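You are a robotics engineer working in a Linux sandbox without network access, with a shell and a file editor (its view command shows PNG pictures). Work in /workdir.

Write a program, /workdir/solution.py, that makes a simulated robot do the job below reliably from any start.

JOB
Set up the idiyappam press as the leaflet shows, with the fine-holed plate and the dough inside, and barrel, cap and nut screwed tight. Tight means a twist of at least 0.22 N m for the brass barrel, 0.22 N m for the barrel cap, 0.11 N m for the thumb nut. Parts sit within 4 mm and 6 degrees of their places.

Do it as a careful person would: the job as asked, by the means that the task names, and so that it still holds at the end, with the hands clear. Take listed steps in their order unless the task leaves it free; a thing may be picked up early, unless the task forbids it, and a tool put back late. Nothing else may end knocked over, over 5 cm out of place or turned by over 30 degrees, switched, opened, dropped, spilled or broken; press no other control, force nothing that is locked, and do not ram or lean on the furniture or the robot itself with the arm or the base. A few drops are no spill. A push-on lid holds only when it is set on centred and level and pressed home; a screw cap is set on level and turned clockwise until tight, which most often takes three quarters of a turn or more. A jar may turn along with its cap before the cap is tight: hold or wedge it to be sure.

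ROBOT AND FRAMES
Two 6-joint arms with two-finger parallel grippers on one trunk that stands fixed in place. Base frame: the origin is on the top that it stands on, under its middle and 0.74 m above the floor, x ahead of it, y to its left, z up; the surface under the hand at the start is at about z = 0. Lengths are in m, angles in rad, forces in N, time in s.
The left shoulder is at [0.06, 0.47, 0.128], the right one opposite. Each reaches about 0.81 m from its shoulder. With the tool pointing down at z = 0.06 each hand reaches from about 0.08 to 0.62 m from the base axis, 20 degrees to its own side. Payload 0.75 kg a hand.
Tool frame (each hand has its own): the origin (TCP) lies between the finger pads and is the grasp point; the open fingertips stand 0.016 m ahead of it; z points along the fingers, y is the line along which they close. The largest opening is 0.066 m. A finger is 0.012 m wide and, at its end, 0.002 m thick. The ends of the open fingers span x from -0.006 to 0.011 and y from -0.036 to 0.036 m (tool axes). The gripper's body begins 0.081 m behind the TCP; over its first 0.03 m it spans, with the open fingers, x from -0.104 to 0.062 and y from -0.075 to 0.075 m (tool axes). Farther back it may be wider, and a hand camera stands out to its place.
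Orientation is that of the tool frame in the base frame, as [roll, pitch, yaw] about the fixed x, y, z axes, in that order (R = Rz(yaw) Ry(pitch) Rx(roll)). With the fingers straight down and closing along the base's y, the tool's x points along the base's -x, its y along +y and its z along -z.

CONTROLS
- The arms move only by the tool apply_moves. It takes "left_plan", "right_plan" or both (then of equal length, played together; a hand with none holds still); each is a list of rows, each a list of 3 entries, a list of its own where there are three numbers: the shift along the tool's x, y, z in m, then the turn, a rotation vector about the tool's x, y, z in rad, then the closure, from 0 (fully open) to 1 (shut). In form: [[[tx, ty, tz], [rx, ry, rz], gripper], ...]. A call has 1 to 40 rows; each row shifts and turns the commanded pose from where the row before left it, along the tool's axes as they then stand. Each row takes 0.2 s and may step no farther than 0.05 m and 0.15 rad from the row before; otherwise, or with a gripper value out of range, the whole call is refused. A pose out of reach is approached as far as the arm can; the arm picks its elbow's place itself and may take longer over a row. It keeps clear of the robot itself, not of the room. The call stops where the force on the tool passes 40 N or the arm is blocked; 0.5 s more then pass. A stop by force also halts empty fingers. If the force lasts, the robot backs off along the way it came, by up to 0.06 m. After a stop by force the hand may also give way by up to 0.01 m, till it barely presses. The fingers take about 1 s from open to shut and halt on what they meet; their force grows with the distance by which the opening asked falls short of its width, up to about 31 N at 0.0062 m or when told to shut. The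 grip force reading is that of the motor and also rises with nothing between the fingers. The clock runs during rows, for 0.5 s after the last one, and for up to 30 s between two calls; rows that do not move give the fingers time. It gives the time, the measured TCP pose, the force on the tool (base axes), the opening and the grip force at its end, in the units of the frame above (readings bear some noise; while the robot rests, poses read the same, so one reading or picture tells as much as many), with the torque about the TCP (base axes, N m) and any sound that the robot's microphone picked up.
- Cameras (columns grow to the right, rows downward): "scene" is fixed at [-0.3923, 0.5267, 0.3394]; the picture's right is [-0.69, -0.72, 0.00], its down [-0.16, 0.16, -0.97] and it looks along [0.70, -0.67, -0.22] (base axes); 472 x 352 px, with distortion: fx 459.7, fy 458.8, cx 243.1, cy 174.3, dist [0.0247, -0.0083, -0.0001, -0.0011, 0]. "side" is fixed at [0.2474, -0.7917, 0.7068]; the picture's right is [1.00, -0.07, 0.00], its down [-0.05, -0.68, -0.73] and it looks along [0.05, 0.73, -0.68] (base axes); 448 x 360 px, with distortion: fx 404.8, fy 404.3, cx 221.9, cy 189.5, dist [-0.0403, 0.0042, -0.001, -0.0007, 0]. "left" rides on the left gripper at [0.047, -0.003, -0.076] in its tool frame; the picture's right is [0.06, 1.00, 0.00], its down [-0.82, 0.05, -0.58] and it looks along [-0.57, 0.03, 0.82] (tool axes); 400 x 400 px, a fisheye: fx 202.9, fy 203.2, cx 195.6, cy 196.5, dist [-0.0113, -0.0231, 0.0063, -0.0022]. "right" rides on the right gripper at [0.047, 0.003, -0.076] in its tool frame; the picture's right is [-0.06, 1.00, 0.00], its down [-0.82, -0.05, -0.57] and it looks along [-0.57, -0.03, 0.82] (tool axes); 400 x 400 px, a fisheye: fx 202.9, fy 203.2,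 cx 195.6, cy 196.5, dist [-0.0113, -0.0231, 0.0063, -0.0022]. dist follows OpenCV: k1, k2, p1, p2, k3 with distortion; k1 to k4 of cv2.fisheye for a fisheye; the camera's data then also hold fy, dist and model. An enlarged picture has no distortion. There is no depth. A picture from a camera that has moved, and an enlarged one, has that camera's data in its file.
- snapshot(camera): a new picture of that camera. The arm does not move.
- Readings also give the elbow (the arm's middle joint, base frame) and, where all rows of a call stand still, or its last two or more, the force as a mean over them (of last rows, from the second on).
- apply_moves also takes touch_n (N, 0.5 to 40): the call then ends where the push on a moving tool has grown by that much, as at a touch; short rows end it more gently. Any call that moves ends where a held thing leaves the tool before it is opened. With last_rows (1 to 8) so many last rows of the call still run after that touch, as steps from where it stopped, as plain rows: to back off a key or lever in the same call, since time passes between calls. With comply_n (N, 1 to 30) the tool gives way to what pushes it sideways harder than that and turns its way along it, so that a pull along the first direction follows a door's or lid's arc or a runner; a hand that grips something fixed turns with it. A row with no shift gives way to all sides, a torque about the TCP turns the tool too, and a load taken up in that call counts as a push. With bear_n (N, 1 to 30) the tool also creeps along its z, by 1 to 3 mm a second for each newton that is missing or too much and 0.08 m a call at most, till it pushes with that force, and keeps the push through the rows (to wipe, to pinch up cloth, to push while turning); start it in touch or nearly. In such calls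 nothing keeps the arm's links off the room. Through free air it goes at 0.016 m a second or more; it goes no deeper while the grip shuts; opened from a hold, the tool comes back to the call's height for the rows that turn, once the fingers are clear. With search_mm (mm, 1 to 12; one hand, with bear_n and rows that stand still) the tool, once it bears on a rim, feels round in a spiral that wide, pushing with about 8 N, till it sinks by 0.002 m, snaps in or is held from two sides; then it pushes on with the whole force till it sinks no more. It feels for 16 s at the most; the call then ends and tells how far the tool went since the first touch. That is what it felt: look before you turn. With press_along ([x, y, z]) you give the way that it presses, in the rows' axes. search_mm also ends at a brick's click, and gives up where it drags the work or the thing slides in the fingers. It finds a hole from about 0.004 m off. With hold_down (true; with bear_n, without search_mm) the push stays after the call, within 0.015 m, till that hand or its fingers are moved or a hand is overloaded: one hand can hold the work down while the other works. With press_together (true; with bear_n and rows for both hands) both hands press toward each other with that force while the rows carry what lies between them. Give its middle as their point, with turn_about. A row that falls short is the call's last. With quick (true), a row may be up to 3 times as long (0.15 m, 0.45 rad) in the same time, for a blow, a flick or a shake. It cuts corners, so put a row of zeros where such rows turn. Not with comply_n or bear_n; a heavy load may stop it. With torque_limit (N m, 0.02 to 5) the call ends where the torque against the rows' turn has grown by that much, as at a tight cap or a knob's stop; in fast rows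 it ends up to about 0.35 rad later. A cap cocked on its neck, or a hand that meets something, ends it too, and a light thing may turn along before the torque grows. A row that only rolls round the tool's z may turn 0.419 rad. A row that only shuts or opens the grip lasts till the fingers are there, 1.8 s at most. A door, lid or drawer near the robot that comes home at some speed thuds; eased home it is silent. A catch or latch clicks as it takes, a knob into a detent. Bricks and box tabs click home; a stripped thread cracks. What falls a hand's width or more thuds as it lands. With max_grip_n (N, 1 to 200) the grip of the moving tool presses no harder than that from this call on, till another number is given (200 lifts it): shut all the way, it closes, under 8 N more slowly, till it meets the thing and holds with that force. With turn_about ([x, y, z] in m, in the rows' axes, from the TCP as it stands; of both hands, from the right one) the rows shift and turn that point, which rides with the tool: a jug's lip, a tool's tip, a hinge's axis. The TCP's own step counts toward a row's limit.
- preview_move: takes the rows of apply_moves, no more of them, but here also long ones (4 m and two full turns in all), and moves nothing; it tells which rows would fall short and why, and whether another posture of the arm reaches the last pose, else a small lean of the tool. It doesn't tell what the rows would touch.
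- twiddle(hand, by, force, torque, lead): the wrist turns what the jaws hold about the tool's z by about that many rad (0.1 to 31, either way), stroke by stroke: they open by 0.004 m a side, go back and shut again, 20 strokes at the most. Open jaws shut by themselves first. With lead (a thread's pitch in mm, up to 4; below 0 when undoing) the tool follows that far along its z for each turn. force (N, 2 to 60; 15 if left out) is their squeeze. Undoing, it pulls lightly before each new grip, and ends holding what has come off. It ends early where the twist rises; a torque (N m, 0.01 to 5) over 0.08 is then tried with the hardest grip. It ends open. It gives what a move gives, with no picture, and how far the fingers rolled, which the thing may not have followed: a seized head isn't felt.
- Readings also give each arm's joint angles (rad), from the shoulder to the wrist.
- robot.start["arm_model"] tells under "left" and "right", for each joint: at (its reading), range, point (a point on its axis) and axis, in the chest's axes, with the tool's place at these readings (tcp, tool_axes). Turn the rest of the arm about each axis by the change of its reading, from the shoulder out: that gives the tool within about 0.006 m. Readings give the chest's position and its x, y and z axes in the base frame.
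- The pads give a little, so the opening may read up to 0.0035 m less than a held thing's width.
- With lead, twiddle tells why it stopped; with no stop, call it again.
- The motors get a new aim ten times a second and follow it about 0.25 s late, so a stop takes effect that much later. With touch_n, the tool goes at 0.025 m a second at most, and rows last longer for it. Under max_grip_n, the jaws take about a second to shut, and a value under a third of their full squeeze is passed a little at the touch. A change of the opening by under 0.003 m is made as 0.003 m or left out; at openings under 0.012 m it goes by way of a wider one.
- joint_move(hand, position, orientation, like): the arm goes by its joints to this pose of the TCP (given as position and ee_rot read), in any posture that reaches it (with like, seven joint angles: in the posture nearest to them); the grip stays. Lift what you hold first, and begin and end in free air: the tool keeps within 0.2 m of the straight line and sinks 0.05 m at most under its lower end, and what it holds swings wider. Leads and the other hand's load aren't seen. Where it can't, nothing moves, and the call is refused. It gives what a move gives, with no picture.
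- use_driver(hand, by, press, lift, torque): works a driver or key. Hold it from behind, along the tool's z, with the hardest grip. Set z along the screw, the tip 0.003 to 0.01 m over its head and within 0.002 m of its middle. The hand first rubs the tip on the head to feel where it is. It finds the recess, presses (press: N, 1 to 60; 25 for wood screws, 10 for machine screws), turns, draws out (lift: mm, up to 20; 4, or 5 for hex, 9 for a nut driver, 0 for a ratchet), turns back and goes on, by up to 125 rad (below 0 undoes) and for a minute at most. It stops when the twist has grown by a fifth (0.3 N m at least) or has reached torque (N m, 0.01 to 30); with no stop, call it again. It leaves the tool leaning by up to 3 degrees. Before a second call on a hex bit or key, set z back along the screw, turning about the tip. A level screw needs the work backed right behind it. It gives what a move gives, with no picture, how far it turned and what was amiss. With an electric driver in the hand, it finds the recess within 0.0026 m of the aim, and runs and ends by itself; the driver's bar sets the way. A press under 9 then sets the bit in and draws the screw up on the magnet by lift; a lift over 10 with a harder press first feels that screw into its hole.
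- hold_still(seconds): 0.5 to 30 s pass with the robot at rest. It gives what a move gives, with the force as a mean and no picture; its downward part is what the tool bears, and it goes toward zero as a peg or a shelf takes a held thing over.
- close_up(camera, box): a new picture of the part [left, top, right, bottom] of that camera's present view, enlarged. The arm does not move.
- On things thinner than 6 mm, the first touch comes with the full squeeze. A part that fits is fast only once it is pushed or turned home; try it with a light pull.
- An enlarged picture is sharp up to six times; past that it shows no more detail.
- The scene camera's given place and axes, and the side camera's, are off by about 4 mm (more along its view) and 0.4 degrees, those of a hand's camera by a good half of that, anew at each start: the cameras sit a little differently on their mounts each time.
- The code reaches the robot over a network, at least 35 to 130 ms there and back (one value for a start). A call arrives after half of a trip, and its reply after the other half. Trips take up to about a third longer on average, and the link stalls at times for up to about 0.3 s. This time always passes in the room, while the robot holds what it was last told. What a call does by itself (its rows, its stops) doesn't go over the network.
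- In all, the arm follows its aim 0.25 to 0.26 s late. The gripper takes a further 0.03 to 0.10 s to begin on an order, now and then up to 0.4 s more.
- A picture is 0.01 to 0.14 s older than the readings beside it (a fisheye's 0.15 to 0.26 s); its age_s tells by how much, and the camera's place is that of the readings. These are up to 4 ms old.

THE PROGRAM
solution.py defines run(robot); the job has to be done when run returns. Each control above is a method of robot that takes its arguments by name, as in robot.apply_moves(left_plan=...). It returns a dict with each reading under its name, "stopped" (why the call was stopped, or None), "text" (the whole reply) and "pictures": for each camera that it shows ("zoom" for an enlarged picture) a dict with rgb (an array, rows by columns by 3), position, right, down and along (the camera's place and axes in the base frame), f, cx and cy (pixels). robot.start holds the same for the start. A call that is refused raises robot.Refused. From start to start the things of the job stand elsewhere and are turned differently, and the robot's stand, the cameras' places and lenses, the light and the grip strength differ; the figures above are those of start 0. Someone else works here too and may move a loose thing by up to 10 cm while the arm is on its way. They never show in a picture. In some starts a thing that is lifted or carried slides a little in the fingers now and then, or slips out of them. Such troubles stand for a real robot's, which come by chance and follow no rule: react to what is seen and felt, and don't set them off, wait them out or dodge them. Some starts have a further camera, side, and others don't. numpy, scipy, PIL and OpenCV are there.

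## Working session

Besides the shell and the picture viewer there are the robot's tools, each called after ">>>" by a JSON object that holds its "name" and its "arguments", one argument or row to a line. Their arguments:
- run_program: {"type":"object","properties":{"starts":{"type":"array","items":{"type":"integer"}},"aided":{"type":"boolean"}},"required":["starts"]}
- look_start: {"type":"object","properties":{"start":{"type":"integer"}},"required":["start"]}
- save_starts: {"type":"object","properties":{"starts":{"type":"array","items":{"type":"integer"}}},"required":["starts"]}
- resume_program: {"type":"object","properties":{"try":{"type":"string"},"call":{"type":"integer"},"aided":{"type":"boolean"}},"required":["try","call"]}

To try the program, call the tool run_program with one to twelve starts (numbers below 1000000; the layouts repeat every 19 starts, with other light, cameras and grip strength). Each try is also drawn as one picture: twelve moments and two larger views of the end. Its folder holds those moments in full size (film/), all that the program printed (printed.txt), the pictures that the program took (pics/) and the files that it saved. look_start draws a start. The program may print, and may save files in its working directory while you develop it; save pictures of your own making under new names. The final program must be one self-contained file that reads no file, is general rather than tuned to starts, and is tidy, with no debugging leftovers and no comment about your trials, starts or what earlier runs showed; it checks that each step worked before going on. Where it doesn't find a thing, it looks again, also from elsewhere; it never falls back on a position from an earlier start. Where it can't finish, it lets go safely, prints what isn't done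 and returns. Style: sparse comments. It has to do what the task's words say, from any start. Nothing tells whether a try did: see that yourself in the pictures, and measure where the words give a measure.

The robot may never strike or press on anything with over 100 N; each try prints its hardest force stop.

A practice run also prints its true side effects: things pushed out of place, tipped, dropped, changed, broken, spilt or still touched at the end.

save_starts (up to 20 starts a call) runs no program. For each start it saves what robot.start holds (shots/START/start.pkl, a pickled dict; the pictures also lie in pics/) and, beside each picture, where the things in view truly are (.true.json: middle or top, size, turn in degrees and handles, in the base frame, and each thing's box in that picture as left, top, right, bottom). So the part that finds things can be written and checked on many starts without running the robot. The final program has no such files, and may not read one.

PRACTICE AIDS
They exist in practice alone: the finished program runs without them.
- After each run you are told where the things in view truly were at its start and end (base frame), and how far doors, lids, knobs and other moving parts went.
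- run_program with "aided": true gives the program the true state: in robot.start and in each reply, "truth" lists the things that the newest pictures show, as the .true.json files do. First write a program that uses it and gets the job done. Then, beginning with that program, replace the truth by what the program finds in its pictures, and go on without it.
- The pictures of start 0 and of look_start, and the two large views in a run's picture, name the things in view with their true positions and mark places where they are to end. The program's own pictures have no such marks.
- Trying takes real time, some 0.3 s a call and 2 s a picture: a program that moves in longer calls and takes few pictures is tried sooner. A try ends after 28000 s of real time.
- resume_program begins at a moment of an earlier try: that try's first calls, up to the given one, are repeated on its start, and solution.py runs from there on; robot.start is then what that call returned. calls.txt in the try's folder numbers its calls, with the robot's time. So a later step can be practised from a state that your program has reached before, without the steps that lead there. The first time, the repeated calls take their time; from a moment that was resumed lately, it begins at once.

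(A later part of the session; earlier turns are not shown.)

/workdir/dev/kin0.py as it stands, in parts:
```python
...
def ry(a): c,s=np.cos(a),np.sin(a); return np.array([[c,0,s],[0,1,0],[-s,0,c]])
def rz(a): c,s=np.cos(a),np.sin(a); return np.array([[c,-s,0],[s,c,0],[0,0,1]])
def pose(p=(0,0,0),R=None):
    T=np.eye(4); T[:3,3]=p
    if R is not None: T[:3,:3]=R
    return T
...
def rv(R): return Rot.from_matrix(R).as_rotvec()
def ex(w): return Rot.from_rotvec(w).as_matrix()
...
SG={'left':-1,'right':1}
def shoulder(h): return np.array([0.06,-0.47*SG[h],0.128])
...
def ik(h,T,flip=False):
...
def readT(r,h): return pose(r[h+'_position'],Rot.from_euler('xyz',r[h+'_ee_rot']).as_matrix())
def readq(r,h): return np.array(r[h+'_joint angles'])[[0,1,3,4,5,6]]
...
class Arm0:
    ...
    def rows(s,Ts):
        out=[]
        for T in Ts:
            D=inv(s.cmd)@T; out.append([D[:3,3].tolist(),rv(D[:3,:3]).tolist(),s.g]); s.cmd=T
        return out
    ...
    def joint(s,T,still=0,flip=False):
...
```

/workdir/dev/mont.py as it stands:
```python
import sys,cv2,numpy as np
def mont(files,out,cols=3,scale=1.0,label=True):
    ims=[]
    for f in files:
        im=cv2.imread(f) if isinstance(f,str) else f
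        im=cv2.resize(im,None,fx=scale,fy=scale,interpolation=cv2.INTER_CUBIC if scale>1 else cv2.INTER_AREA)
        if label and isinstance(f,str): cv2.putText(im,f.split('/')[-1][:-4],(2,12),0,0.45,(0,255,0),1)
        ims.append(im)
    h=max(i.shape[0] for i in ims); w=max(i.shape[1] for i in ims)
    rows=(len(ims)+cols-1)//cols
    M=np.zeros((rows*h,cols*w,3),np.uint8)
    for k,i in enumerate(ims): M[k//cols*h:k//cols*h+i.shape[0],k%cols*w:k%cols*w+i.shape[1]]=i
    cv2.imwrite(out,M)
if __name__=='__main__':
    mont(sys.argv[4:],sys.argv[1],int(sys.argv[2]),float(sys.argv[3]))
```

>>> {"name": "run_program", "arguments": {
  "starts": [0,8],
  "aided": true
}}

```text
start 0: the program ran to its end; ended at 252 s after 184 calls; force stops 0; side effects: none; picture: runs/005_start0/film.png
truly, at the start (base frame, m): press stand middle [0.288, -0.08, 0.036], turned -119.0 degrees; fine-holed plate middle [0.416, 0.177, 0.026], turned -92.0 degrees; dough roll middle [0.211, 0.283, 0.027], turned -58.0 degrees; brass plunger middle [0.253, -0.29, 0.053], turned 158.0 degrees; cross handle middle [0.437, -0.178, 0.008], turned -89.0 degrees; brass barrel middle [0.24, 0.124, 0.029], turned 37.0 degrees; barrel cap middle [0.287, -0.397, 0.012], turned 59.0 degrees; thumb nut middle [0.536, -0.312, 0.01], turned -102.0 degrees; slotted plate middle [0.413, 0.097, 0.026], turned -62.0 degrees; plate rest middle [0.416, 0.177, 0.011], turned -92.0 degrees; star plate middle [0.418, 0.257, 0.026], turned -92.0 degrees; leaflet middle [0.645, -0.022, 0.133], turned -84.0 degrees; steel saucer middle [0.211, 0.283, 0.006], turned -58.0 degrees
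truly, at the end (base frame, m): press stand middle [0.288, -0.08, 0.036], turned -119.0 degrees; fine-holed plate middle [0.416, 0.177, 0.026], turned -92.0 degrees; dough roll middle [0.211, 0.283, 0.027], turned -58.0 degrees; brass plunger middle [0.253, -0.29, 0.053], turned 158.0 degrees; cross handle middle [0.437, -0.178, 0.008], turned -89.0 degrees; brass barrel middle [0.24, 0.124, 0.029], turned 37.0 degrees; barrel cap middle [0.287, -0.397, 0.012], turned 59.0 degrees; thumb nut middle [0.536, -0.312, 0.01], turned -102.0 degrees; steel saucer middle [0.211, 0.283, 0.006], turned -58.0 degrees; star plate middle [0.418, 0.257, 0.026], turned -92.0 degrees
1472, 0.443, 0.3521]
right_position: [0.2581, -0.0329, 0.2279]
right_ee_rot: [2.834, 0.133, 1.234]
right_ft_force: [-2.4, -8.2, -4.3]
right_moment: [0.18, 0.01, 0.05]
right_gripper_width: 0.0659
right_grip_force: 0.1
right_joint angles: [1.269, 0.565, 0.0, 0.778, -0.323, 1.922, 3.063]
right_elbow: [0.1232, -0.2681, 0.3491]
right hand out of reach, approached as far as the arm can: row 21 (row 21: joint 6 at its end (1 is at the shoulder); short by 0.004 m and 0.122 rad)
right joints allow a turn about the tool's z of: [0.0, -6.109]
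chest position: [0.0001, -0.0001, 0.1279]
chest axes: [[1.0, 0.0, 0.0], [0.0, 1.0, 0.0], [0.0, 0.0, 1.0]]
time_s: 171.3
left_position: [0.0717, 0.4429, 0.2403]
left_ee_rot: [-3.012, -0.389, -2.976]
left_ft_force: [0.1, -0.7, -0.1]
left_moment: [-0.04, -0.05, 0.02]
left_gripper_width: 0.0659
left_grip_force: 0.0
left_joint angles: [-0.131, -0.948, 0.0, 2.276, 0.176, 2.192, 0.134]
left_elbow: [-0.1472, 0.443, 0.3521]
right_position: [0.2387, -0.1476, 0.2604]
right_ee_rot: [-2.641, 0.162, -1.969]
right_ft_force: [1.3, 4.3, 1.1]
right_moment: [0.14, 0.06, 0.09]
right_gripper_width: 0.0659
right_grip_force: 0.1
right_joint angles: [1.337, -0.056, 0.0, 1.618, -0.52, 1.517, 0.218]
right_elbow: [0.07, -0.4281, 0.4309]
right hand out of reach, approached as far as the arm can: row 5 (row 5: the arm would meet the robot's body; short by 0.011 m and 0.052 rad)
right joints allow a turn about the tool's z of: [2.793, -1.047]
chest position: [0.0001, -0.0001, 0.1279]
chest axes: [[1.0, 0.0, 0.0], [0.0, 1.0, 0.0], [0.0, 0.0, 1.0]]
time_s: 191.7
left_position: [0.0716, 0.443, 0.2402]
left_ee_rot: [-3.012, -0.391, -2.976]
left_ft_force: [0.7, -0.2, -1.5]
left_moment: [-0.01, -0.02, -0.02]
left_gripper_width: 0.0659
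left_grip_force: 0.1
left_joint angles: [-0.131, -0.948, 0.0, 2.276, 0.176, 2.192, 0.134]
left_elbow: [-0.1472, 0.443, 0.3521]
right_position: [0.2518, -0.0893, 0.2269]
right_ee_rot: [-2.62, 0.035, -1.819]
right_ft_force: [-0.4, -5.1, -2.1]
right_moment: [0.15, 0.03, 0.09]
right_gripper_width: 0.0659
right_grip_force: 0.2
right_joint angles: [1.34, 0.173, 0.0, 1.442, -0.524, 1.511, 0.054]
right_elbow: [0.0851, -0.362, 0.4131]
right hand out of reach, approached as far as the arm can: row 5 (row 5: the arm would meet the robot's body; short by 0.025 m and 0.122 rad)
right joints allow a turn about the tool's z of: [2.967, -2.967]
chest position: [0.0001, -0.0001, 0.1279]
chest axes: [[1.0, 0.0, 0.0], [0.0, 1.0, 0.0], [0.0, 0.0, 1.0]]

start 8: the program ran to its end; ended at 203 s after 184 calls; force stops 0; side effects: none; picture: runs/005_start8/film.png
truly, at the start (base frame, m): press stand middle [0.276, 0.011, 0.036], turned -102.0 degrees; fine-holed plate middle [0.406, 0.279, 0.026], turned -93.0 degrees; dough roll middle [0.265, 0.39, 0.027], turned -75.0 degrees; brass plunger middle [0.425, -0.114, 0.053], turned -34.0 degrees; cross handle middle [0.212, -0.331, 0.008], turned -32.0 degrees; brass barrel middle [0.162, 0.207, 0.029], turned 140.0 degrees; barrel cap middle [0.221, -0.139, 0.012], turned -87.0 degrees; thumb nut middle [0.361, -0.242, 0.01], turned 86.0 degrees; slotted plate middle [0.401, 0.199, 0.026], turned -63.0 degrees; plate rest middle [0.406, 0.279, 0.011], turned -93.0 degrees; star plate middle [0.41, 0.359, 0.026], turned -93.0 degrees; leaflet middle [0.615, 0.096, 0.133], turned -94.0 degrees; steel saucer middle [0.265, 0.39, 0.006], turned -75.0 degrees
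truly, at the end (base frame, m): press stand middle [0.276, 0.011, 0.036], turned -102.0 degrees; fine-holed plate middle [0.406, 0.279, 0.026], turned -93.0 degrees; dough roll middle [0.265, 0.39, 0.027], turned -75.0 degrees; brass plunger middle [0.425, -0.114, 0.053], turned -34.0 degrees; cross handle middle [0.212, -0.331, 0.008], turned -32.0 degrees; brass barrel middle [0.162, 0.207, 0.029], turned 140.0 degrees; barrel cap middle [0.221, -0.139, 0.012], turned -87.0 degrees; thumb nut middle [0.361, -0.242, 0.01], turned 86.0 degrees; steel saucer middle [0.265, 0.39, 0.006], turned -75.0 degrees; plate rest middle [0.406, 0.279, 0.011], turned -93.0 degrees; slotted plate middle [0.401, 0.199, 0.026], turned -63.0 degrees; star plate middle [0.41, 0.359, 0.026], turned -93.0 degrees
9, 2.859]
left_elbow: [0.018, 0.6471, 0.374]
right_position: [0.1626, -0.1877, 0.2395]
right_ee_rot: [2.625, -0.422, 1.998]
right_ft_force: [1.1, 3.2, 2.8]
right_moment: [-0.1, 0.11, -0.05]
right_gripper_width: 0.066
right_grip_force: 0.1
right_joint angles: [1.335, -0.592, 0.0, 2.204, -0.218, 0.906, 2.67]
right_elbow: [0.0321, -0.5851, 0.41]
right hand out of reach, approached as far as the arm can: row 5 (row 5: the arm would meet the robot's body; short by 0.003 m and 0.035 rad)
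right joints allow a turn about the tool's z of: [0.349, -5.585]
chest position: [0.0001, 0.0001, 0.1281]
chest axes: [[1.0, 0.0, 0.0], [0.0, 1.0, 0.0], [0.0, 0.0, 1.0]]
time_s: 167.8
left_position: [0.0563, 0.284, 0.1017]
left_ee_rot: [2.941, -0.422, -1.424]
left_ft_force: [0.5, -1.5, 0.1]
left_moment: [-0.01, 0.0, -0.02]
left_gripper_width: 0.066
left_grip_force: 0.0
left_joint angles: [1.339, -0.833, 0.0, 2.721, 0.309, 0.871, 2.859]
left_elbow: [0.018, 0.6471, 0.374]
right_position: [0.2396, -0.12, 0.2538]
right_ee_rot: [-2.965, -0.239, 1.054]
right_ft_force: [-3.5, -3.5, -3.7]
right_moment: [0.16, -0.03, -0.05]
right_gripper_width: 0.066
right_grip_force: 0.2
right_joint angles: [1.002, -0.042, 0.0, 1.564, 0.192, 1.391, 3.054]
right_elbow: [0.0849, -0.4301, 0.43]
right hand out of reach, approached as far as the arm can: row 2 (row 2: joint 6 at its end (1 is at the shoulder); short by 0.005 m and 0.052 rad)
right joints allow a turn about the tool's z of: [0.0, -6.109]
chest position: [0.0001, 0.0001, 0.1281]
chest axes: [[1.0, 0.0, 0.0], [0.0, 1.0, 0.0], [0.0, 0.0, 1.0]]
time_s: 203.2
left_position: [0.0563, 0.2841, 0.1017]
left_ee_rot: [2.943, -0.422, -1.424]
left_ft_force: [-0.3, 1.2, 1.3]
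left_moment: [0.12, 0.04, -0.03]
left_gripper_width: 0.066
left_grip_force: 0.1
left_joint angles: [1.339, -0.833, 0.0, 2.721, 0.309, 0.871, 2.859]
left_elbow: [0.018, 0.6471, 0.374]
right_position: [0.0718, -0.3423, 0.1721]
right_ee_rot: [2.379, -0.36, -2.871]
right_ft_force: [2.4, 2.5, 1.7]
right_moment: [0.09, -0.15, -0.09]
right_gripper_width: 0.066
right_grip_force: 0.0
right_joint angles: [0.084, -0.895, 0.0, 2.649, 0.71, 1.822, -0.016]
right_elbow: [-0.1361, -0.4869, 0.3619]
right hand out of reach, approached as far as the arm can: row 8 (row 8: the arm would meet the robot's body; short by 0.028 m and 0.105 rad)
right joints allow a turn about the tool's z of: [0.0, -1.92]
chest position: [0.0001, 0.0001, 0.1281]
chest axes: [[1.0, 0.0, 0.0], [0.0, 1.0, 0.0], [0.0, 0.0, 1.0]]
```

```bash
cd /workdir; head -c 1500 runs/005_start0/printed.txt; echo; grep -n "out of reach" runs/005_start0/printed.txt | head -20; cat > dev/t2.py <<'E'
import sys; sys.path.insert(0,'/workdir/dev')
from kin0 import *
np.set_printoptions(suppress=True,linewidth=200)
L=pickle.load(open(sys.argv[1]+'/log.pkl','rb'))
cmd={h:readT(L[0][2],h) for h in SG}
for i,(n,k,r) in enumerate(L):
    if n!='apply_moves': continue
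    for h in SG:
        if h+'_plan' in k:
            for row in k[h+'_plan']: cmd[h]=cmd[h]@pose(row[0],ex(row[1]))
            T=readT(r,h); q=ik(h,cmd[h])
            print(i,h,len(k[h+'_plan']),np.round(cmd[h][:3,3],3),np.round((T[:3,3]-cmd[h][:3,3])*1e3,1),np.round(np.degrees(rv(T[:3,:3]@cmd[h][:3,:3].T)),1),readq(r,h),[v for a,v in r.items() if 'reach' in a])
            if any('reach' in a for a in r): cmd[h]=T
E
python3 dev/t2.py runs/005_start0 | head -40
```

```text
[{'name': 'press stand', 'centre': [0.288, -0.08, 0.036], 'size': [0.16, 0.16, 0.072], 'yaw': -119.0, 'tilt': 0, 'foot_top_z': [0.0, 0.072]}, {'name': 'fine-holed plate', 'centre': [0.416, 0.177, 0.026], 'size': [0.046, 0.046, 0.008], 'yaw': -92.0, 'tilt': 0, 'foot_top_z': [0.022, 0.03]}, {'name': 'dough roll', 'centre': [0.211, 0.283, 0.027], 'size': [0.039, 0.039, 0.045], 'yaw': -58.0, 'tilt': 0, 'foot_top_z': [0.004, 0.049]}, {'name': 'brass plunger', 'centre': [0.253, -0.29, 0.053], 'size': [0.041, 0.041, 0.105], 'yaw': 158.0, 'tilt': 0, 'foot_top_z': [0.0, 0.105]}, {'name': 'cross handle', 'centre': [0.437, -0.178, 0.008], 'size': [0.14, 0.024, 0.016], 'yaw': -89.0, 'tilt': 0, 'foot_top_z': [0.0, 0.016]}, {'name': 'brass barrel', 'centre': [0.24, 0.124, 0.029], 'size': [0.063, 0.063, 0.08], 'yaw': 37.0, 'tilt': 97, 'foot_top_z': [-0.007, 0.065]}, {'name': 'barrel cap', 'centre': [0.287, -0.397, 0.012], 'size': [0.057, 0.057, 0.024], 'yaw': 59.0, 'tilt': 0, 'foot_top_z': [0.0, 0.024]}, {'name': 'thumb nut', 'centre': [0.536, -0.312, 0.01], 'size': [0.028, 0.028, 0.019], 'yaw': -102.0, 'tilt': 0, 'foot_top_z': [0.0, 0.019]}, {'name': 'slotted plate', 'centre': [0.413, 0.097, 0.026], 'size': [0.046, 0.046, 0.008], 'yaw': -62.0, 'tilt': 0, 'foot_top_z': [0.022, 0.03]}, {'name': 'plate rest', 'centre':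 [0.416, 0.177, 0.011], 'size': [0.235, 0.06, 0.022], 'yaw': -92.0, 'tilt': 0, 'foot_top_z': [0.0, 0.022]}, {'name': 'star plate', 'centre': [0.418, 0.257, 0.026], 'size': [0.04
11:left hand out of reach, approached as far as the arm can: row 11 (row 11: the arm would meet the robot's body; short by 0.01 m and 0.14 rad)
32:left hand out of reach, approached as far as the arm can: row 10 (row 10: the arm would meet the robot's body; short by 0.008 m and 0.052 rad)
53:left hand out of reach, approached as far as the arm can: row 15 (row 15: the arm would meet the robot's body; short by 0.008 m and 0.14 rad)
74:left hand out of reach, approached as far as the arm can: row 23 (row 23: joint 6 at its end (1 is at the shoulder); short by 0.002 m and 0.052 rad)
95:left hand out of reach, approached as far as the arm can: row 7 (row 7: joint 6 at its end (1 is at the shoulder); short by 0.011 m and 0.07 rad)
116:left hand out of reach, approached as far as the arm can: row 21 (row 21: joint 5 at its end (1 is at the shoulder); short by 0.011 m and 0.07 rad)
145:right hand out of reach, approached as far as the arm can: row 19 (row 19: the arm would meet the robot's body; short by 0.003 m and 0.087 rad)
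166:right hand out of reach, approached as far as the arm can: row 1 (row 1: the arm would meet the robot's body; short by 0.007 m and 0.122 rad)
187:right hand out of reach, approached as far as the arm can: row 21 (row 21: joint 6 at its end (1 is at the shoulder); short by 0.004 m and 0.122 rad)
208:right hand out of reach, approached as far as the arm can: row 5 (row 5: the arm would meet the robot's body; short by 0.011 m and 0.052 rad)
229:right hand out of reach, approached as far as the arm can: row 5 (row 5: the arm would meet the robot's body; short by 0.025 m and 0.122 rad)
1 left 15 [0.3  0.5  0.24] [ 1.6  0.  -0.6] [-0.9  0.2  0. ] [-0.136 -0.377  1.913  0.014  1.613 -0.134] []
2 right 10 [ 0.3  -0.5   0.24] [-0.1 -0.6  1. ] [0.6 0.7 0.1] [-0.134 -0.377  1.909  0.009  1.625 -0.136] []
3 left 21 [ 0.354 -0.053  0.26 ] [-3.1  0.6  1.1] [ 0.1 -0.2 -0.1] [0.951 0.66  0.562 0.337 1.48  0.145] []
6 left 17 [ 0.227 -0.016  0.175] [  1.7  -2.2 -10.4] [ 0.8 -0.2  0.4] [ 1.241  0.606  0.887 -0.009  1.663 -1.684] []
9 left 23 [ 0.256 -0.092  0.194] [  0.6  -0.7 -12.2] [ 1.6 -0.1  0.1] [ 1.309  0.503  1.108 -0.258  1.019  1.271] []
12 left 12 [ 0.271 -0.036  0.169] [ 0.2 -0.6  1.1] [-0.1 -0.4 -0.3] [ 1.178  0.803  0.513 -0.005  1.82   2.169] []
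15 left 30 [ 0.233 -0.062  0.247] [  0.5  -1.7 -11.2] [ 1.1 -0.2  0.3] [ 1.323  0.543  0.799 -0.19   1.482 -1.632] []
18 left 8 [0.237 0.027 0.265] [-0.6 -1.8 -8.4] [ 0.7 -0.2 -0.3] [ 1.197  0.496  0.759 -0.01   1.897 -1.101] []
21 left 15 [ 0.209 -0.053  0.155] [20.1 11.  10.9] [ 1.3 10.8 21.7] [ 1.337  0.37   1.342 -0.271  1.044 -2.007] ["row 11 (row 11: the arm would meet the robot's body; short by 0.01 m and 0.14 rad)"]
24 left 36 [0.296 0.05  0.171] [-1.1  1.2 10.5] [-1.2 -0.2 -0.6] [0.988 0.49  1.038 0.175 1.688 2.169] []
27 left 18 [ 0.329 -0.044  0.248] [-1.5  3.5 11.9] [-1.  -0.1 -0.2] [1.04  0.616 0.593 0.138 1.555 0.11 ] []
30 left 10 [0.28  0.044 0.252] [-0.4 -1.5 -0.4] [-0.1  0.1 -0.3] [ 1.026  0.585  0.639  0.185  2.    -0.862] []
33 left 12 [ 0.251 -0.005  0.16 ] [7.5 2.4 4.2] [0.1 1.3 3. ] [ 1.337  0.279  1.529 -0.532  0.981 -1.103] ["row 10 (row 10: the arm would meet the robot's body; short by 0.008 m and 0.052 rad)"]
36 left 9 [ 0.221 -0.019  0.211] [-2.   1.8  9.6] [-0.7 -0.7 -0.1] [ 1.182  0.679  0.581  0.206  1.92  -1.22 ] []
39 left 24 [0.333 0.066 0.162] [-0.1 -1.8 -0.9] [-0.   0.7 -0.5] [0.799 0.344 1.403 0.476 1.271 1.342] []
42 left 9 [0.264 0.031 0.201] [-0.7  1.2  9.8] [-1.2 -0.3 -0.4] [1.056 0.506 0.915 0.204 1.784 2.538] []
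45 left 9 [0.294 0.036 0.241] [-1.3  1.7  9.9] [-0.9 -0.1 -0.1] [ 1.147  0.642  0.534 -0.194  2.033  1.705] []
48 left 27 [0.256 0.049 0.229] [-0.5 -1.6  0.3] [ 0.3  0.  -0.3] [ 1.056  0.459  0.929  0.197  1.838 -1.719] []
51 left 22 [0.221 0.016 0.22 ] [-0.3  0.   1.2] [ 0.1  0.1 -0. ] [ 1.3    0.101  1.553 -0.197  1.012  1.189] []
54 left 11 [0.292 0.051 0.161] [-2.7  0.5  9.6] [-0.8 -0.5 -0.4] [0.993 0.483 1.087 0.187 1.653 1.754] []
57 left 19 [0.216 0.04  0.239] [ 20.6   1.6 -13. ] [-4.9  8.6 22.1] [ 1.337  0.222  1.344 -0.377  1.405  0.473] ["row 15 (row 15: the arm would meet the robot's body; short by 0.008 m and 0.14 rad)"]
60 left 25 [0.258 0.013 0.165] [-1.9  2.  10.8] [-1.6 -1.9 -3.9] [1.018 0.452 1.152 0.37  1.513 3.054] ['row 23 (row 23: joint 6 at its end (1 is at the shoulder); short by 0.002 m and 0.052 rad)']
63 left 14 [0.345 0.026 0.152] [  1.5  -0.3 -13.7] [1.  1.3 1. ] [ 1.019  0.377  1.395 -0.068  1.019  1.639] []
66 left 27 [0.293 0.056 0.153] [-0.5  0.1 -2.4] [0.1 0.2 0.4] [ 0.906  0.415  1.293  0.374  1.457 -2.103] []
69 left 18 [0.369 0.001 0.199] [ 1.7  1.6 -2.8] [-0.2  0.6  0.6] [ 1.045  0.892  0.258 -0.187  1.909  0.199] []
72 left 18 [0.294 0.016 0.156] [  0.7  -1.8 -14.3] [ 1.2  1.  -0. ] [0.953 0.574 1.061 0.372 1.534 2.363] []
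75 left 9 [0.304 0.095 0.252] [  7.2  -8.3 -17.2] [ 2.   4.1 -2.3] [ 1.054  0.099  1.473 -0.157  1.218  3.054] ['row 7 (row 7: joint 6 at its end (1 is at the shoulder); short by 0.011 m and 0.07 rad)']
78 left 11 [0.303 0.076 0.182] [-1.4  2.5  6.2] [-0.6 -1.  -0. ] [0.852 0.408 1.189 0.391 1.648 1.812] []
81 left 9 [0.328 0.087 0.216] [ 0.3  0.3 -0.6] [-0.2 -0.   0.1] [0.904 0.145 1.471 0.141 1.199 1.052] []
84 left 14 [0.273 0.019 0.204] [0.1 3.4 7.6] [-0.5 -0.8  0.4] [ 0.967  0.534  0.908  0.408  1.747 -0.405] []
87 left 6 [ 0.331 -0.009  0.191] [ 0.   0.5 -3. ] [ 0.5  0.1 -0.1] [ 0.834  0.452  1.23   0.703  1.211 -0.808] []
90 left 11 [0.227 0.024 0.226] [ 0.5  0.2 -4.6] [ 0.6 -0.2  0.2] [ 1.045  0.435  1.037  0.408  1.709 -1.637] []
93 left 24 [0.015 0.459 0.259] [ 58.7 -16.7 -17.5] [-12.   -6.8 -27.2] [-0.129 -0.946  2.269  0.178  2.189  0.134] ['row 21 (row 21: joint 5 at its end (1 is at the shoulder); short by 0.011 m and 0.07 rad)']
94 right 15 [ 0.229 -0.117  0.183] [ 0.2 -3.6 -1.1] [-0.3  0.  -0.2] [ 1.141 -0.063  1.826 -0.047  1.11   0.44 ] []
97 right 19 [ 0.317 -0.079  0.204] [-0.3 -0.6 -0.2] [ 0.  -0.2 -0.1] [ 0.991  0.384  1.121 -0.005  1.635 -2.108] []
100 right 24 [ 0.336 -0.196  0.238] [ 2.   1.3 -4.9] [-0.2  0.4 -0. ] [0.555 0.178 1.4   0.457 1.719 0.545] []
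103 right 26 [ 0.237 -0.198  0.203] [ 1.4 -0.5 -1.9] [-0.5  0.3 -0.4] [ 0.99  -0.099  1.778 -0.002  1.471 -2.41 ] []
106 right 32 [ 0.17  -0.067  0.211] [ 42.6 -59.7 -10.6] [-49.2  -2.4  78.6] [ 1.34  -0.031  1.749 -0.372  1.319  0.56 ] ["row 19 (row 19: the arm would meet the robot's body; short by 0.003 m and 0.087 rad)"]
109 right 23 [ 0.292 -0.044  0.16 ] [-78.8 -81.5  41. ] [  80.2  -36.5 -133.2] [ 1.34  -0.031  1.749 -0.372  1.319  0.553] ["row 1 (row 1: the arm would meet the robot's body; short by 0.007 m and 0.122 rad)"]
112 right 26 [ 0.265 -0.016  0.23 ] [ -6.8 -16.6  -1.8] [-4.3  7.3 30.2] [ 1.269  0.565  0.778 -0.323  1.922  3.063] ['row 21 (row 21: joint 6 at its end (1 is at the shoulder); short by 0.004 m and 0.122 rad)']
```

```bash
cd /workdir; python3 dev/mont.py /tmp/m.png 4 1 $(ls runs/005_start0/pics/*zoom.png | sed -n '1~5p' | head -8); cat > solution.py <<'E'
import sys; sys.path.insert(0,'/workdir/dev')
from kin0 import *
def run(robot):
    h='right'; a=Arm0(robot,h)
    def P(az,r,z,roll=0): return pose(shoulder(h)*[1,1,0]+[r*np.cos(az),r*np.sin(az),z],rz(az)@ry(np.pi)@rz(roll))
    def prev(Ts):
        c=a.cmd; rows=a.rows(Ts); a.cmd=c
        return robot.preview_move(right_plan=rows)['text'][:260]
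    a.joint(P(1.2,0.3,0.2))
    for r,z in((0.3,0.2),(0.2,0.15),(0.4,0.12),(0.3,0.05),(0.42,0.06)):
        for az in (1.3,1.4,1.6,1.9):
            print(r,z,az,prev([P(1.2,r,z)]+[P(x,r,z) for x in np.arange(1.3,az+0.01,0.1)]))
    for az in (1.4,1.6,2.0):
        T=P(az,0.3,0.2)
        try:
            r=robot.joint_move(hand=h,position=T[:3,3].tolist(),orientation=Rot.from_matrix(T[:3,:3]).as_euler('xyz').tolist()); print(az,r['right_joint angles'],r['stopped'],r['time_s'])
            a.cmd=T; print(prev([P(az+0.05,0.3,0.1)]))
        except robot.Refused as e: print(az,'refused',e)
E
```

```text
(no output)
```

>>> {"name": "run_program", "arguments": {
  "starts": [0]
}}

```text
start 0: the program ran to its end; ended at 4 s after 24 calls; force stops 0; side effects: none; picture: runs/006_start0/film.png
truly, at the start (base frame, m): press stand middle [0.288, -0.08, 0.036], turned -119.0 degrees; fine-holed plate middle [0.416, 0.177, 0.026], turned -92.0 degrees; dough roll middle [0.211, 0.283, 0.027], turned -58.0 degrees; brass plunger middle [0.253, -0.29, 0.053], turned 158.0 degrees; cross handle middle [0.437, -0.178, 0.008], turned -89.0 degrees; brass barrel middle [0.24, 0.124, 0.029], turned 37.0 degrees; barrel cap middle [0.287, -0.397, 0.012], turned 59.0 degrees; thumb nut middle [0.536, -0.312, 0.01], turned -102.0 degrees; slotted plate middle [0.413, 0.097, 0.026], turned -62.0 degrees; plate rest middle [0.416, 0.177, 0.011], turned -92.0 degrees; star plate middle [0.418, 0.257, 0.026], turned -92.0 degrees; leaflet middle [0.645, -0.022, 0.133], turned -84.0 degrees; steel saucer middle [0.211, 0.283, 0.006], turned -58.0 degrees
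truly, at the end (base frame, m): press stand middle [0.288, -0.08, 0.036], turned -119.0 degrees; fine-holed plate middle [0.416, 0.177, 0.026], turned -92.0 degrees; dough roll middle [0.211, 0.283, 0.027], turned -58.0 degrees; brass plunger middle [0.253, -0.29, 0.053], turned 158.0 degrees; cross handle middle [0.437, -0.178, 0.008], turned -89.0 degrees; brass barrel middle [0.24, 0.124, 0.029], turned 37.0 degrees; barrel cap middle [0.287, -0.397, 0.012], turned 59.0 degrees; thumb nut middle [0.536, -0.312, 0.01], turned -102.0 degrees; slotted plate middle [0.413, 0.097, 0.026], turned -62.0 degrees; plate rest middle [0.416, 0.177, 0.011], turned -92.0 degrees; star plate middle [0.418, 0.257, 0.026], turned -92.0 degrees; leaflet middle [0.645, -0.022, 0.133], turned -84.0 degrees; steel saucer middle [0.211, 0.283, 0.006], turned -58.0 degrees
s the last pose from here; it does with the tool turned by [-0.017, 0.524, 0.0] rad about the base axes)
0.2 0.15 1.9 right hand would fall short: row 3, 4, 5, 6, 7, 8 (row 3: the arm would meet the robot's body; short by 0.012 m and 0.07 rad; no clear posture reaches the last pose from here)
0.4 0.12 1.3 every row is in reach
0.4 0.12 1.4 right hand would fall short: row 3 (row 3: the arm would meet the robot's body; short by 0.024 m and 0.052 rad; no clear posture reaches the last pose from here; it does with the tool turned by [-0.157, 0.209, 0.0] rad about the base axes)
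0.4 0.12 1.6 right hand would fall short: row 3, 4, 5 (row 3: the arm would meet the robot's body; short by 0.024 m and 0.052 rad; no clear posture reaches the last pose from here)
0.4 0.12 1.9 right hand would fall short: row 3, 4, 5, 6, 7, 8 (row 3: the arm would meet the robot's body; short by 0.024 m and 0.052 rad; no clear posture reaches the last pose from here)
0.3 0.05 1.3 every row is in reach
0.3 0.05 1.4 right hand would fall short: row 3 (row 3: the arm would meet the robot's body; short by 0.017 m and 0.052 rad; no clear posture reaches the last pose from here; it does with the tool turned by [-0.157, 0.209, 0.0] rad about the base axes)
0.3 0.05 1.6 right hand would fall short: row 3, 4, 5 (row 3: the arm would meet the robot's body; short by 0.017 m and 0.052 rad; no clear posture reaches the last pose from here; it does with the tool turned by [-0.017, 0.524, 0.0] rad about the base axes)
0.3 0.05 1.9 right hand would fall short: row 3, 4, 5, 6, 7, 8 (row 3: the arm would meet the robot's body; short by 0.017 m and 0.052 rad; no clear posture reaches the last pose from here)
0.42 0.06 1.3 every row is in reach
0.42 0.06 1.4 right hand would fall short: row 3 (row 3: the arm would meet the robot's body; short by 0.025 m and 0.052 rad; no clear posture reaches the last pose from here; it does with the tool turned by [-0.157, 0.209, 0.0] rad about the base axes)
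0.42 0.06 1.6 right hand would fall short: row 3, 4, 5 (row 3: the arm would meet the robot's body; short by 0.025 m and 0.052 rad; no clear posture reaches the last pose from here)
0.42 0.06 1.9 right hand would fall short: row 3, 4, 5, 6, 7, 8 (row 3: the arm would meet the robot's body; short by 0.025 m and 0.052 rad; no clear posture reaches the last pose from here)
1.4 refused it found no way there; nothing moved
1.6 refused it found no way there; nothing moved
2.0 refused it found no way there; nothing moved
```

View /tmp/m.png

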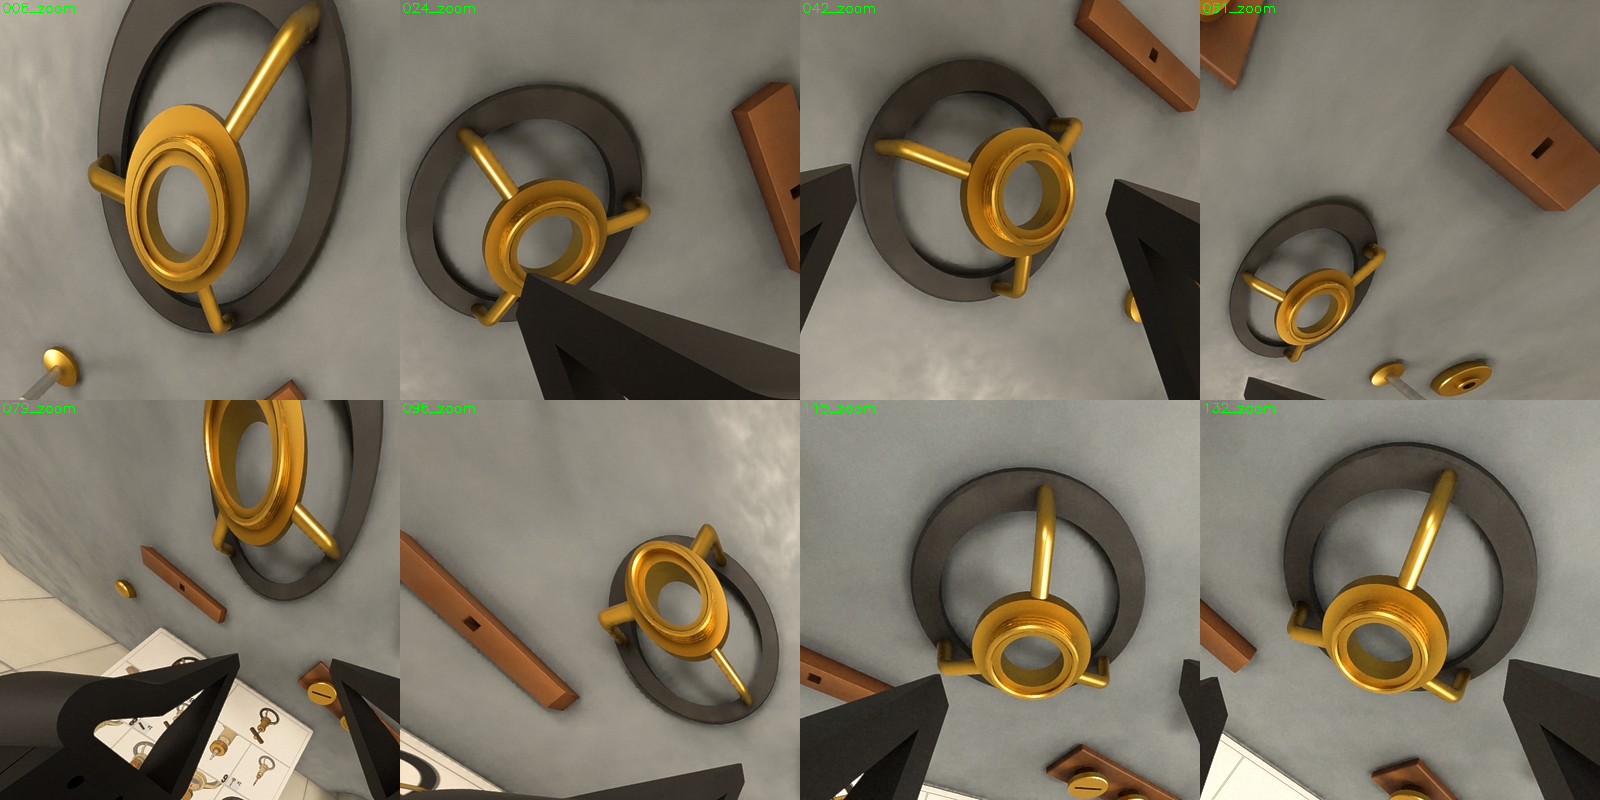

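```bash
cd /workdir; cat > src/a_math.py <<'E'
"""Sets up the idiyappam press: plate, barrel, dough, plunger, cap, handle and nut, in the leaflet's order."""
import itertools

import cv2
import numpy as np
from scipy import ndimage
from scipy.spatial.transform import Rotation

MM = 0.001
UP = np.array([0.0, 0.0, 1.0])
norm = np.linalg.norm


class Trouble(Exception):
    """A step did not work out."""


def rot_x(a):
    c, s = np.cos(a), np.sin(a)
    return np.array([[1, 0, 0], [0, c, -s], [0, s, c]])


def rot_y(a):
    c, s = np.cos(a), np.sin(a)
    return np.array([[c, 0, s], [0, 1, 0], [-s, 0, c]])


def rot_z(a):
    c, s = np.cos(a), np.sin(a)
    return np.array([[c, -s, 0], [s, c, 0], [0, 0, 1]])


def rot_exp(w):
    return cv2.Rodrigues(np.asarray(w, float))[0]


def rot_log(R):
    return Rotation.from_matrix(R).as_rotvec()


def pose(p=(0, 0, 0), R=None):
    T = np.eye(4)
    T[:3, 3] = p
    if R is not None:
        T[:3, :3] = R
    return T


def inverse(T):
    R = T[:3, :3].T
    return pose(-R @ T[:3, 3], R)


def apply(T, P):
    return np.asarray(P) @ T[:3, :3].T + T[:3, 3]


def nudge(T, x):
    """Shifts T by x[:3] and turns it about its own origin by x[3:], both in the outer frame's axes."""
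    return pose(T[:3, 3] + x[:3], rot_exp(x[3:]) @ T[:3, :3])


def gap(A, B):
    """The nudge that takes B to A."""
    return np.r_[A[:3, 3] - B[:3, 3], rot_log(A[:3, :3] @ B[:3, :3].T)]


def shifted(T, d):
    return pose(T[:3, 3] + d, T[:3, :3])


def unit(v):
    return v / (norm(v, axis=-1, keepdims=True) + 1e-12)


def wrap(a, period=2 * np.pi):
    return (a + period / 2) % period - period / 2


def swing(a, b):
    """The least rotation that takes direction a to direction b."""
    w = np.cross(a, b)
    if norm(w) < 1e-9:
        return np.eye(3) if a @ b > 0 else rot_exp(np.pi * unit(np.cross(a, [0.3, 0.5, 0.8])))
    return rot_exp(unit(w) * np.arctan2(norm(w), a @ b))


def heading(v):
    return np.arctan2(v[1], v[0])


def lean(T):
    return np.arccos(np.clip(T[2, 2], -1, 1))
E
cat > src/b_shapes.py <<'E'


# ---------------------------------------------------------------- shapes

class Lathe:
    """A body of revolution: a closed, anticlockwise outline of (r, z) in mm; a third entry is the edge's weight."""

    def __init__(self, outline):
        self.P = np.array([p[:2] for p in outline], float) * MM
        self.weight = np.array([p[2] if len(p) > 2 else 1.0 for p in outline]) * (self.P[:, 0] > 0)
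        self.D = np.roll(self.P, -1, 0) - self.P
        self.N = unit(self.D[:, ::-1] * [1, -1])

    def edges(self, eye, step):
        out = []
        corner = unit(self.N + np.roll(self.N, 1, 0))
        for (r, z), (nr, nz), w in zip(self.P, corner, self.weight):
            if w > 0:
                a = np.linspace(0, 2 * np.pi, max(12, int(2 * np.pi * r / step)), endpoint=False)
                e = np.c_[np.cos(a), np.sin(a), 0 * a]
                out.append((r * e + z * UP, np.cross(UP, e), nr * e + nz * UP, np.full(len(a), w)))
        for (r, z), (dr, dz), (nr, nz) in zip(self.P, self.D, self.N):
            k = (r * nr - nz * (eye[2] - z)) / (nr * np.hypot(eye[0], eye[1]) + 1e-12)
            if nr > 0.2 and abs(k) < 1 and abs(dz) > 2 * MM:
                for a in heading(eye) + np.arccos(k) * np.array([-1, 1]):
                    e = np.array([np.cos(a), np.sin(a), 0])
                    out.append(segment(r * e + z * UP, (r + dr) * e + (z + dz) * UP, nr * e + nz * UP, step))
        return out

    def hit(self, O, V):
        """How far along each ray O + t V it first meets the surface."""
        first = np.full(len(O), np.inf)
        a0, b0, c0 = (V[:, :2] ** 2).sum(1), (O[:, :2] * V[:, :2]).sum(1), (O[:, :2] ** 2).sum(1)
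        for (r, z), (dr, dz) in zip(self.P, self.D):
            if abs(dz) < 1e-7:
                t = (z - O[:, 2]) / V[:, 2]
                rr = c0 + t * (2 * b0 + t * a0)
                ok = (t > 0) & (rr >= min(r, r + dr) ** 2) & (rr <= max(r, r + dr) ** 2)
                first = np.where(ok, np.minimum(first, t), first)
            elif r > 0 or dr > 0:
                u, v = r + dr / dz * (O[:, 2] - z), dr / dz * V[:, 2]
                a, b, c = a0 - v * v + 1e-15, b0 - u * v, c0 - u * u
                disc = b * b - a * c
                for t in (-b + np.sqrt(np.maximum(disc, 0)) * np.array([[-1], [1]])) / a:
                    s = (O[:, 2] + t * V[:, 2] - z) / dz
                    first = np.where((disc > 0) & (t > 0) & (s >= 0) & (s <= 1), np.minimum(first, t), first)
        return first


class Block:
    """A box between two corners in mm, with an optional square hole along z."""

    def __init__(self, low, high, hole=0.0):
        self.low, self.high, self.hole = np.array(low) * MM, np.array(high) * MM, hole * MM

    def edges(self, eye, step):
        out = []
        boxes = [(self.low, self.high, 1, step)]
        if self.hole:
            h = self.hole / 2
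            boxes.append((np.array([-h, -h, self.low[2]]), np.array([h, h, self.high[2]]), -1, step / 2))
        for low, high, side, ds in boxes:
            for axis in range(3):
                for signs in itertools.product((-1, 1), repeat=2):
                    n = np.insert(np.array(signs, float), axis, 0)
                    a = np.where(n > 0, high, low)
                    b = np.where(n < 0, low, high)
                    out.append(segment(a, b, unit(n * [side, side, 1]), ds))
        return out

    def hit(self, O, V):
        V = np.where(np.abs(V) < 1e-9, 1e-9, V)
        a, b = (self.low - O) / V, (self.high - O) / V
        enter, leave = np.maximum(np.minimum(a, b).max(1), 0), np.maximum(a, b).min(1)
        ok = leave > enter
        if self.hole:
            ends = [np.abs((O + t[:, None] * V)[:, :2]).max(1) < self.hole / 2 for t in (enter, leave)]
            ok &= ~(ends[0] & ends[1])
        return np.where(ok, enter, np.inf)


def segment(a, b, normal, step):
    n = max(2, int(norm(b - a) / step))
    t = (np.arange(n)[:, None] + 0.5) / n
    return a + t * (b - a), np.tile(unit(b - a), (n, 1)), np.tile(normal, (n, 1)), np.ones(n)


def rod(a, b, radius):
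    a, b = np.array(a, float), np.array(b, float)
    length = norm(b - a)
    return Lathe([(0, 0), (radius, 0, 0), (radius, length, 0), (0, length)]), pose(a * MM, swing(UP, unit(b - a)))


class Shape:
    """Solids, each alone or paired with its pose in the shape's frame."""

    def __init__(self, *solids):
        self.solids = [s if isinstance(s, tuple) else (s, np.eye(4)) for s in solids]
        points = self.edges(np.array([1.0, 0.3, 0.4]), 4 * MM)[0]
        self.low, self.high = points.min(0), points.max(0)
        self.middle = (self.low + self.high) / 2
        self.radius = norm(points - self.middle, axis=1).max() + 3 * MM
        self.points = points

    def edges(self, eye, step):
        """Points, tangents, outward normals and weights of the creases and outlines."""
        parts = []
        for solid, T in self.solids:
            R = T[:3, :3].T
            parts += [(apply(T, p), t @ R, n @ R, w) for p, t, n, w in solid.edges(apply(inverse(T), eye), step)]
        return [np.concatenate(column) for column in zip(*parts)]

    def hit(self, O, V):
        O = np.broadcast_to(O, V.shape)
        first = np.full(len(V), np.inf)
        near = norm(np.cross(self.middle - O, unit(V)), axis=1) < self.radius
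        if near.any():
            first[near] = np.min([solid.hit(apply(inverse(T), O[near]), V[near] @ T[:3, :3])
                                  for solid, T in self.solids], axis=0)
        return first
E
cat > dev/vis0.py <<'E'
import sys,json,pickle; sys.path.insert(0,'/workdir/dev')
exec(open('/workdir/src/a_math.py').read()); exec(open('/workdir/src/b_shapes.py').read())
np.set_printoptions(suppress=True,linewidth=200,precision=4)
class View:
    def __init__(s,p):
        s.p=p; s.rgb=p['rgb']; s.h,s.w=s.rgb.shape[:2]
        s.T=pose(p['position'],Rotation.from_matrix(np.array([p['right'],p['down'],p['along']]).T).as_matrix())
        s.f=np.array([p['f'],p.get('fy',p['f'])]); s.c=np.array([p['cx'],p['cy']]); s.model=p.get('model'); s.dist=p.get('dist')
        lab=cv2.cvtColor(s.rgb.astype(np.float32)/255,cv2.COLOR_RGB2Lab)
        lab=cv2.GaussianBlur(lab,(0,0),0.7)
        s.gx=cv2.Scharr(lab,-1,1,0)/32; s.gy=cv2.Scharr(lab,-1,0,1)/32
    def project(s,P):
        if s.model=='fisheye':
            r=np.hypot(P[:,0],P[:,1])+1e-12; th=np.arctan2(r,P[:,2]); k=s.dist; t2=th*th
            xy=P[:,:2]*(th*(1+t2*(k[0]+t2*(k[1]+t2*(k[2]+t2*k[3]))))/r)[:,None]
        else:
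            xy=P[:,:2]/np.maximum(P[:,2:],1e-3)
        return xy*s.f+s.c
def load(f):
    p=json.load(open(f[:-4]+'.json')); p['rgb']=cv2.imread(f)[:,:,::-1].copy(); return View(p)
def samples(v,shape,T,px=5.0,step=None):
    eye=inverse(T)[:3,3]; step=step or px*norm(apply(T,shape.middle))/v.f[0]
    X,Tn,N,W=shape.edges(eye,step); O=X+N*0.15*MM
    vis=shape.hit(O,eye-O)>1
    uv=v.project(apply(T,X)); vis&=(uv>3).all(1)&(uv<[v.w-4,v.h-4]).all(1)
    return X,Tn,W,vis,step
def cands(v,P,Tn,reach,K=4):
    uv=v.project(P); t=unit(v.project(P+Tn*1e-4)-uv); n=t[:,::-1]*[1,-1]
    d=np.arange(-reach,reach+0.1,0.5); gn=gt=0
    for o in(-1.2,0,1.2):
        M=(uv[:,None]+d[None,:,None]*n[:,None]+o*t[:,None]).astype(np.float32)
        gx=cv2.remap(v.gx,M,None,cv2.INTER_CUBIC); gy=cv2.remap(v.gy,M,None,cv2.INTER_CUBIC)
        gn=gn+(gx*n[:,0,None,None]+gy*n[:,1,None,None])/3; gt=gt+(gx*t[:,0,None,None]+gy*t[:,1,None,None])/3
    S=norm(gn,axis=2); G=norm(gt,axis=2)
    a,b,c=S[:,:-2],S[:,1:-1],S[:,2:]
    pk=np.where((b>a)&(b>=c)&(b>2*G[:,1:-1]),b,0); off=d[1:-1]+0.25*(a-c)/np.minimum(a-2*b+c,-1e-6)
    i=np.argsort(-pk,1)[:,:K]; pk=np.take_along_axis(pk,i,1); off=np.take_along_axis(off,i,1)
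    return uv,n,off,pk**2/(pk**2+2.0**2)
def assign(d,off,st,sig,eps=0.15):
    r=off-d[:,None]; w=st*np.exp(-0.5*(r/sig)**2); s=w.sum(1)
    return (w*r).sum(1)/(s+1e-9), s/(s+eps)
def jac(v,T,X,n):
    P=apply(T,X); u0=v.project(P)
    G=np.stack([((v.project(P+e*1e-5)-u0)*n).sum(1)/1e-5 for e in np.eye(3)],1)
    return np.c_[G,np.cross(P-T[:3,3],G)]
def fit(v,shape,T,sigs=(6,4,2.5,1.5,1,0.8),prior=(0.02,0.1)):
    T0=T; L=np.diag(np.repeat(1/np.array(prior)**2,3))
    for sig in sigs:
        X,Tn,W,vis,_=samples(v,shape,T); X,Tn,W=X[vis],Tn[vis],W[vis]
        if len(X)<10: return T,0,L
        uv,n,off,st=cands(v,apply(T,X),Tn@T[:3,:3].T,int(2.5*sig+2))
        for it in range(8):
            d=((v.project(apply(T,X))-uv)*n).sum(1); r,w=assign(d,off,st,sig); J=jac(v,T,X,n); w=w*W/sig**2
            H=J.T@(J*w[:,None]); T=nudge(T,np.linalg.solve(H+L,J.T@(w*r)+L@gap(T0,T)))
    return T,(w*sig**2).sum()/W.sum(),H
def draw(v,items,k=2):
    im=cv2.resize(v.rgb[:,:,::-1],None,fx=k,fy=k,interpolation=cv2.INTER_CUBIC)
    for shape,T in items:
        X,Tn,W,vis,_=samples(v,shape,T,4.0)
        for u in v.project(apply(T,X[vis])):
            u=np.round((u+0.5)*k-0.5).astype(int); im[u[1],u[0]]=(255,0,255); im[u[1],u[0]+1]=(255,255,0)
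    return im
from mont import mont
E
cat > dev/t3.py <<'E'
exec(open('/workdir/dev/vis0.py').read())
# measure by clicking: print metric scale in the vertical plane through the part axis
def unwarp(f,centre,span=0.06,zr=(-0.01,0.11),res=0.1e-3):
    v=load(f); c=np.array([centre[0],centre[1],0]); d=c-v.T[:3,3]; d[2]=0; side=np.cross(unit(d),UP)
    xs=np.arange(-span,span,res); zs=np.arange(zr[1],zr[0],-res)
    P=c+xs[None,:,None]*side+zs[:,None,None]*UP
    M=v.project(apply(inverse(v.T),P.reshape(-1,3))).reshape(len(zs),len(xs),2).astype(np.float32)
    im=cv2.remap(v.rgb[:,:,::-1],M,None,cv2.INTER_CUBIC)
    return im
p='/workdir/runs/003_start0/pics/'
mont([unwarp(p+'009_zoom.png',(0.288,-0.08),0.09,(-0.015,0.095),0.2e-3),unwarp(p+'011_zoom.png',(0.253,-0.29),0.03,(-0.015,0.115),0.125e-3)],'/tmp/m.png',2,1)
E
python3 dev/t3.py
```

```text
(no output)
```

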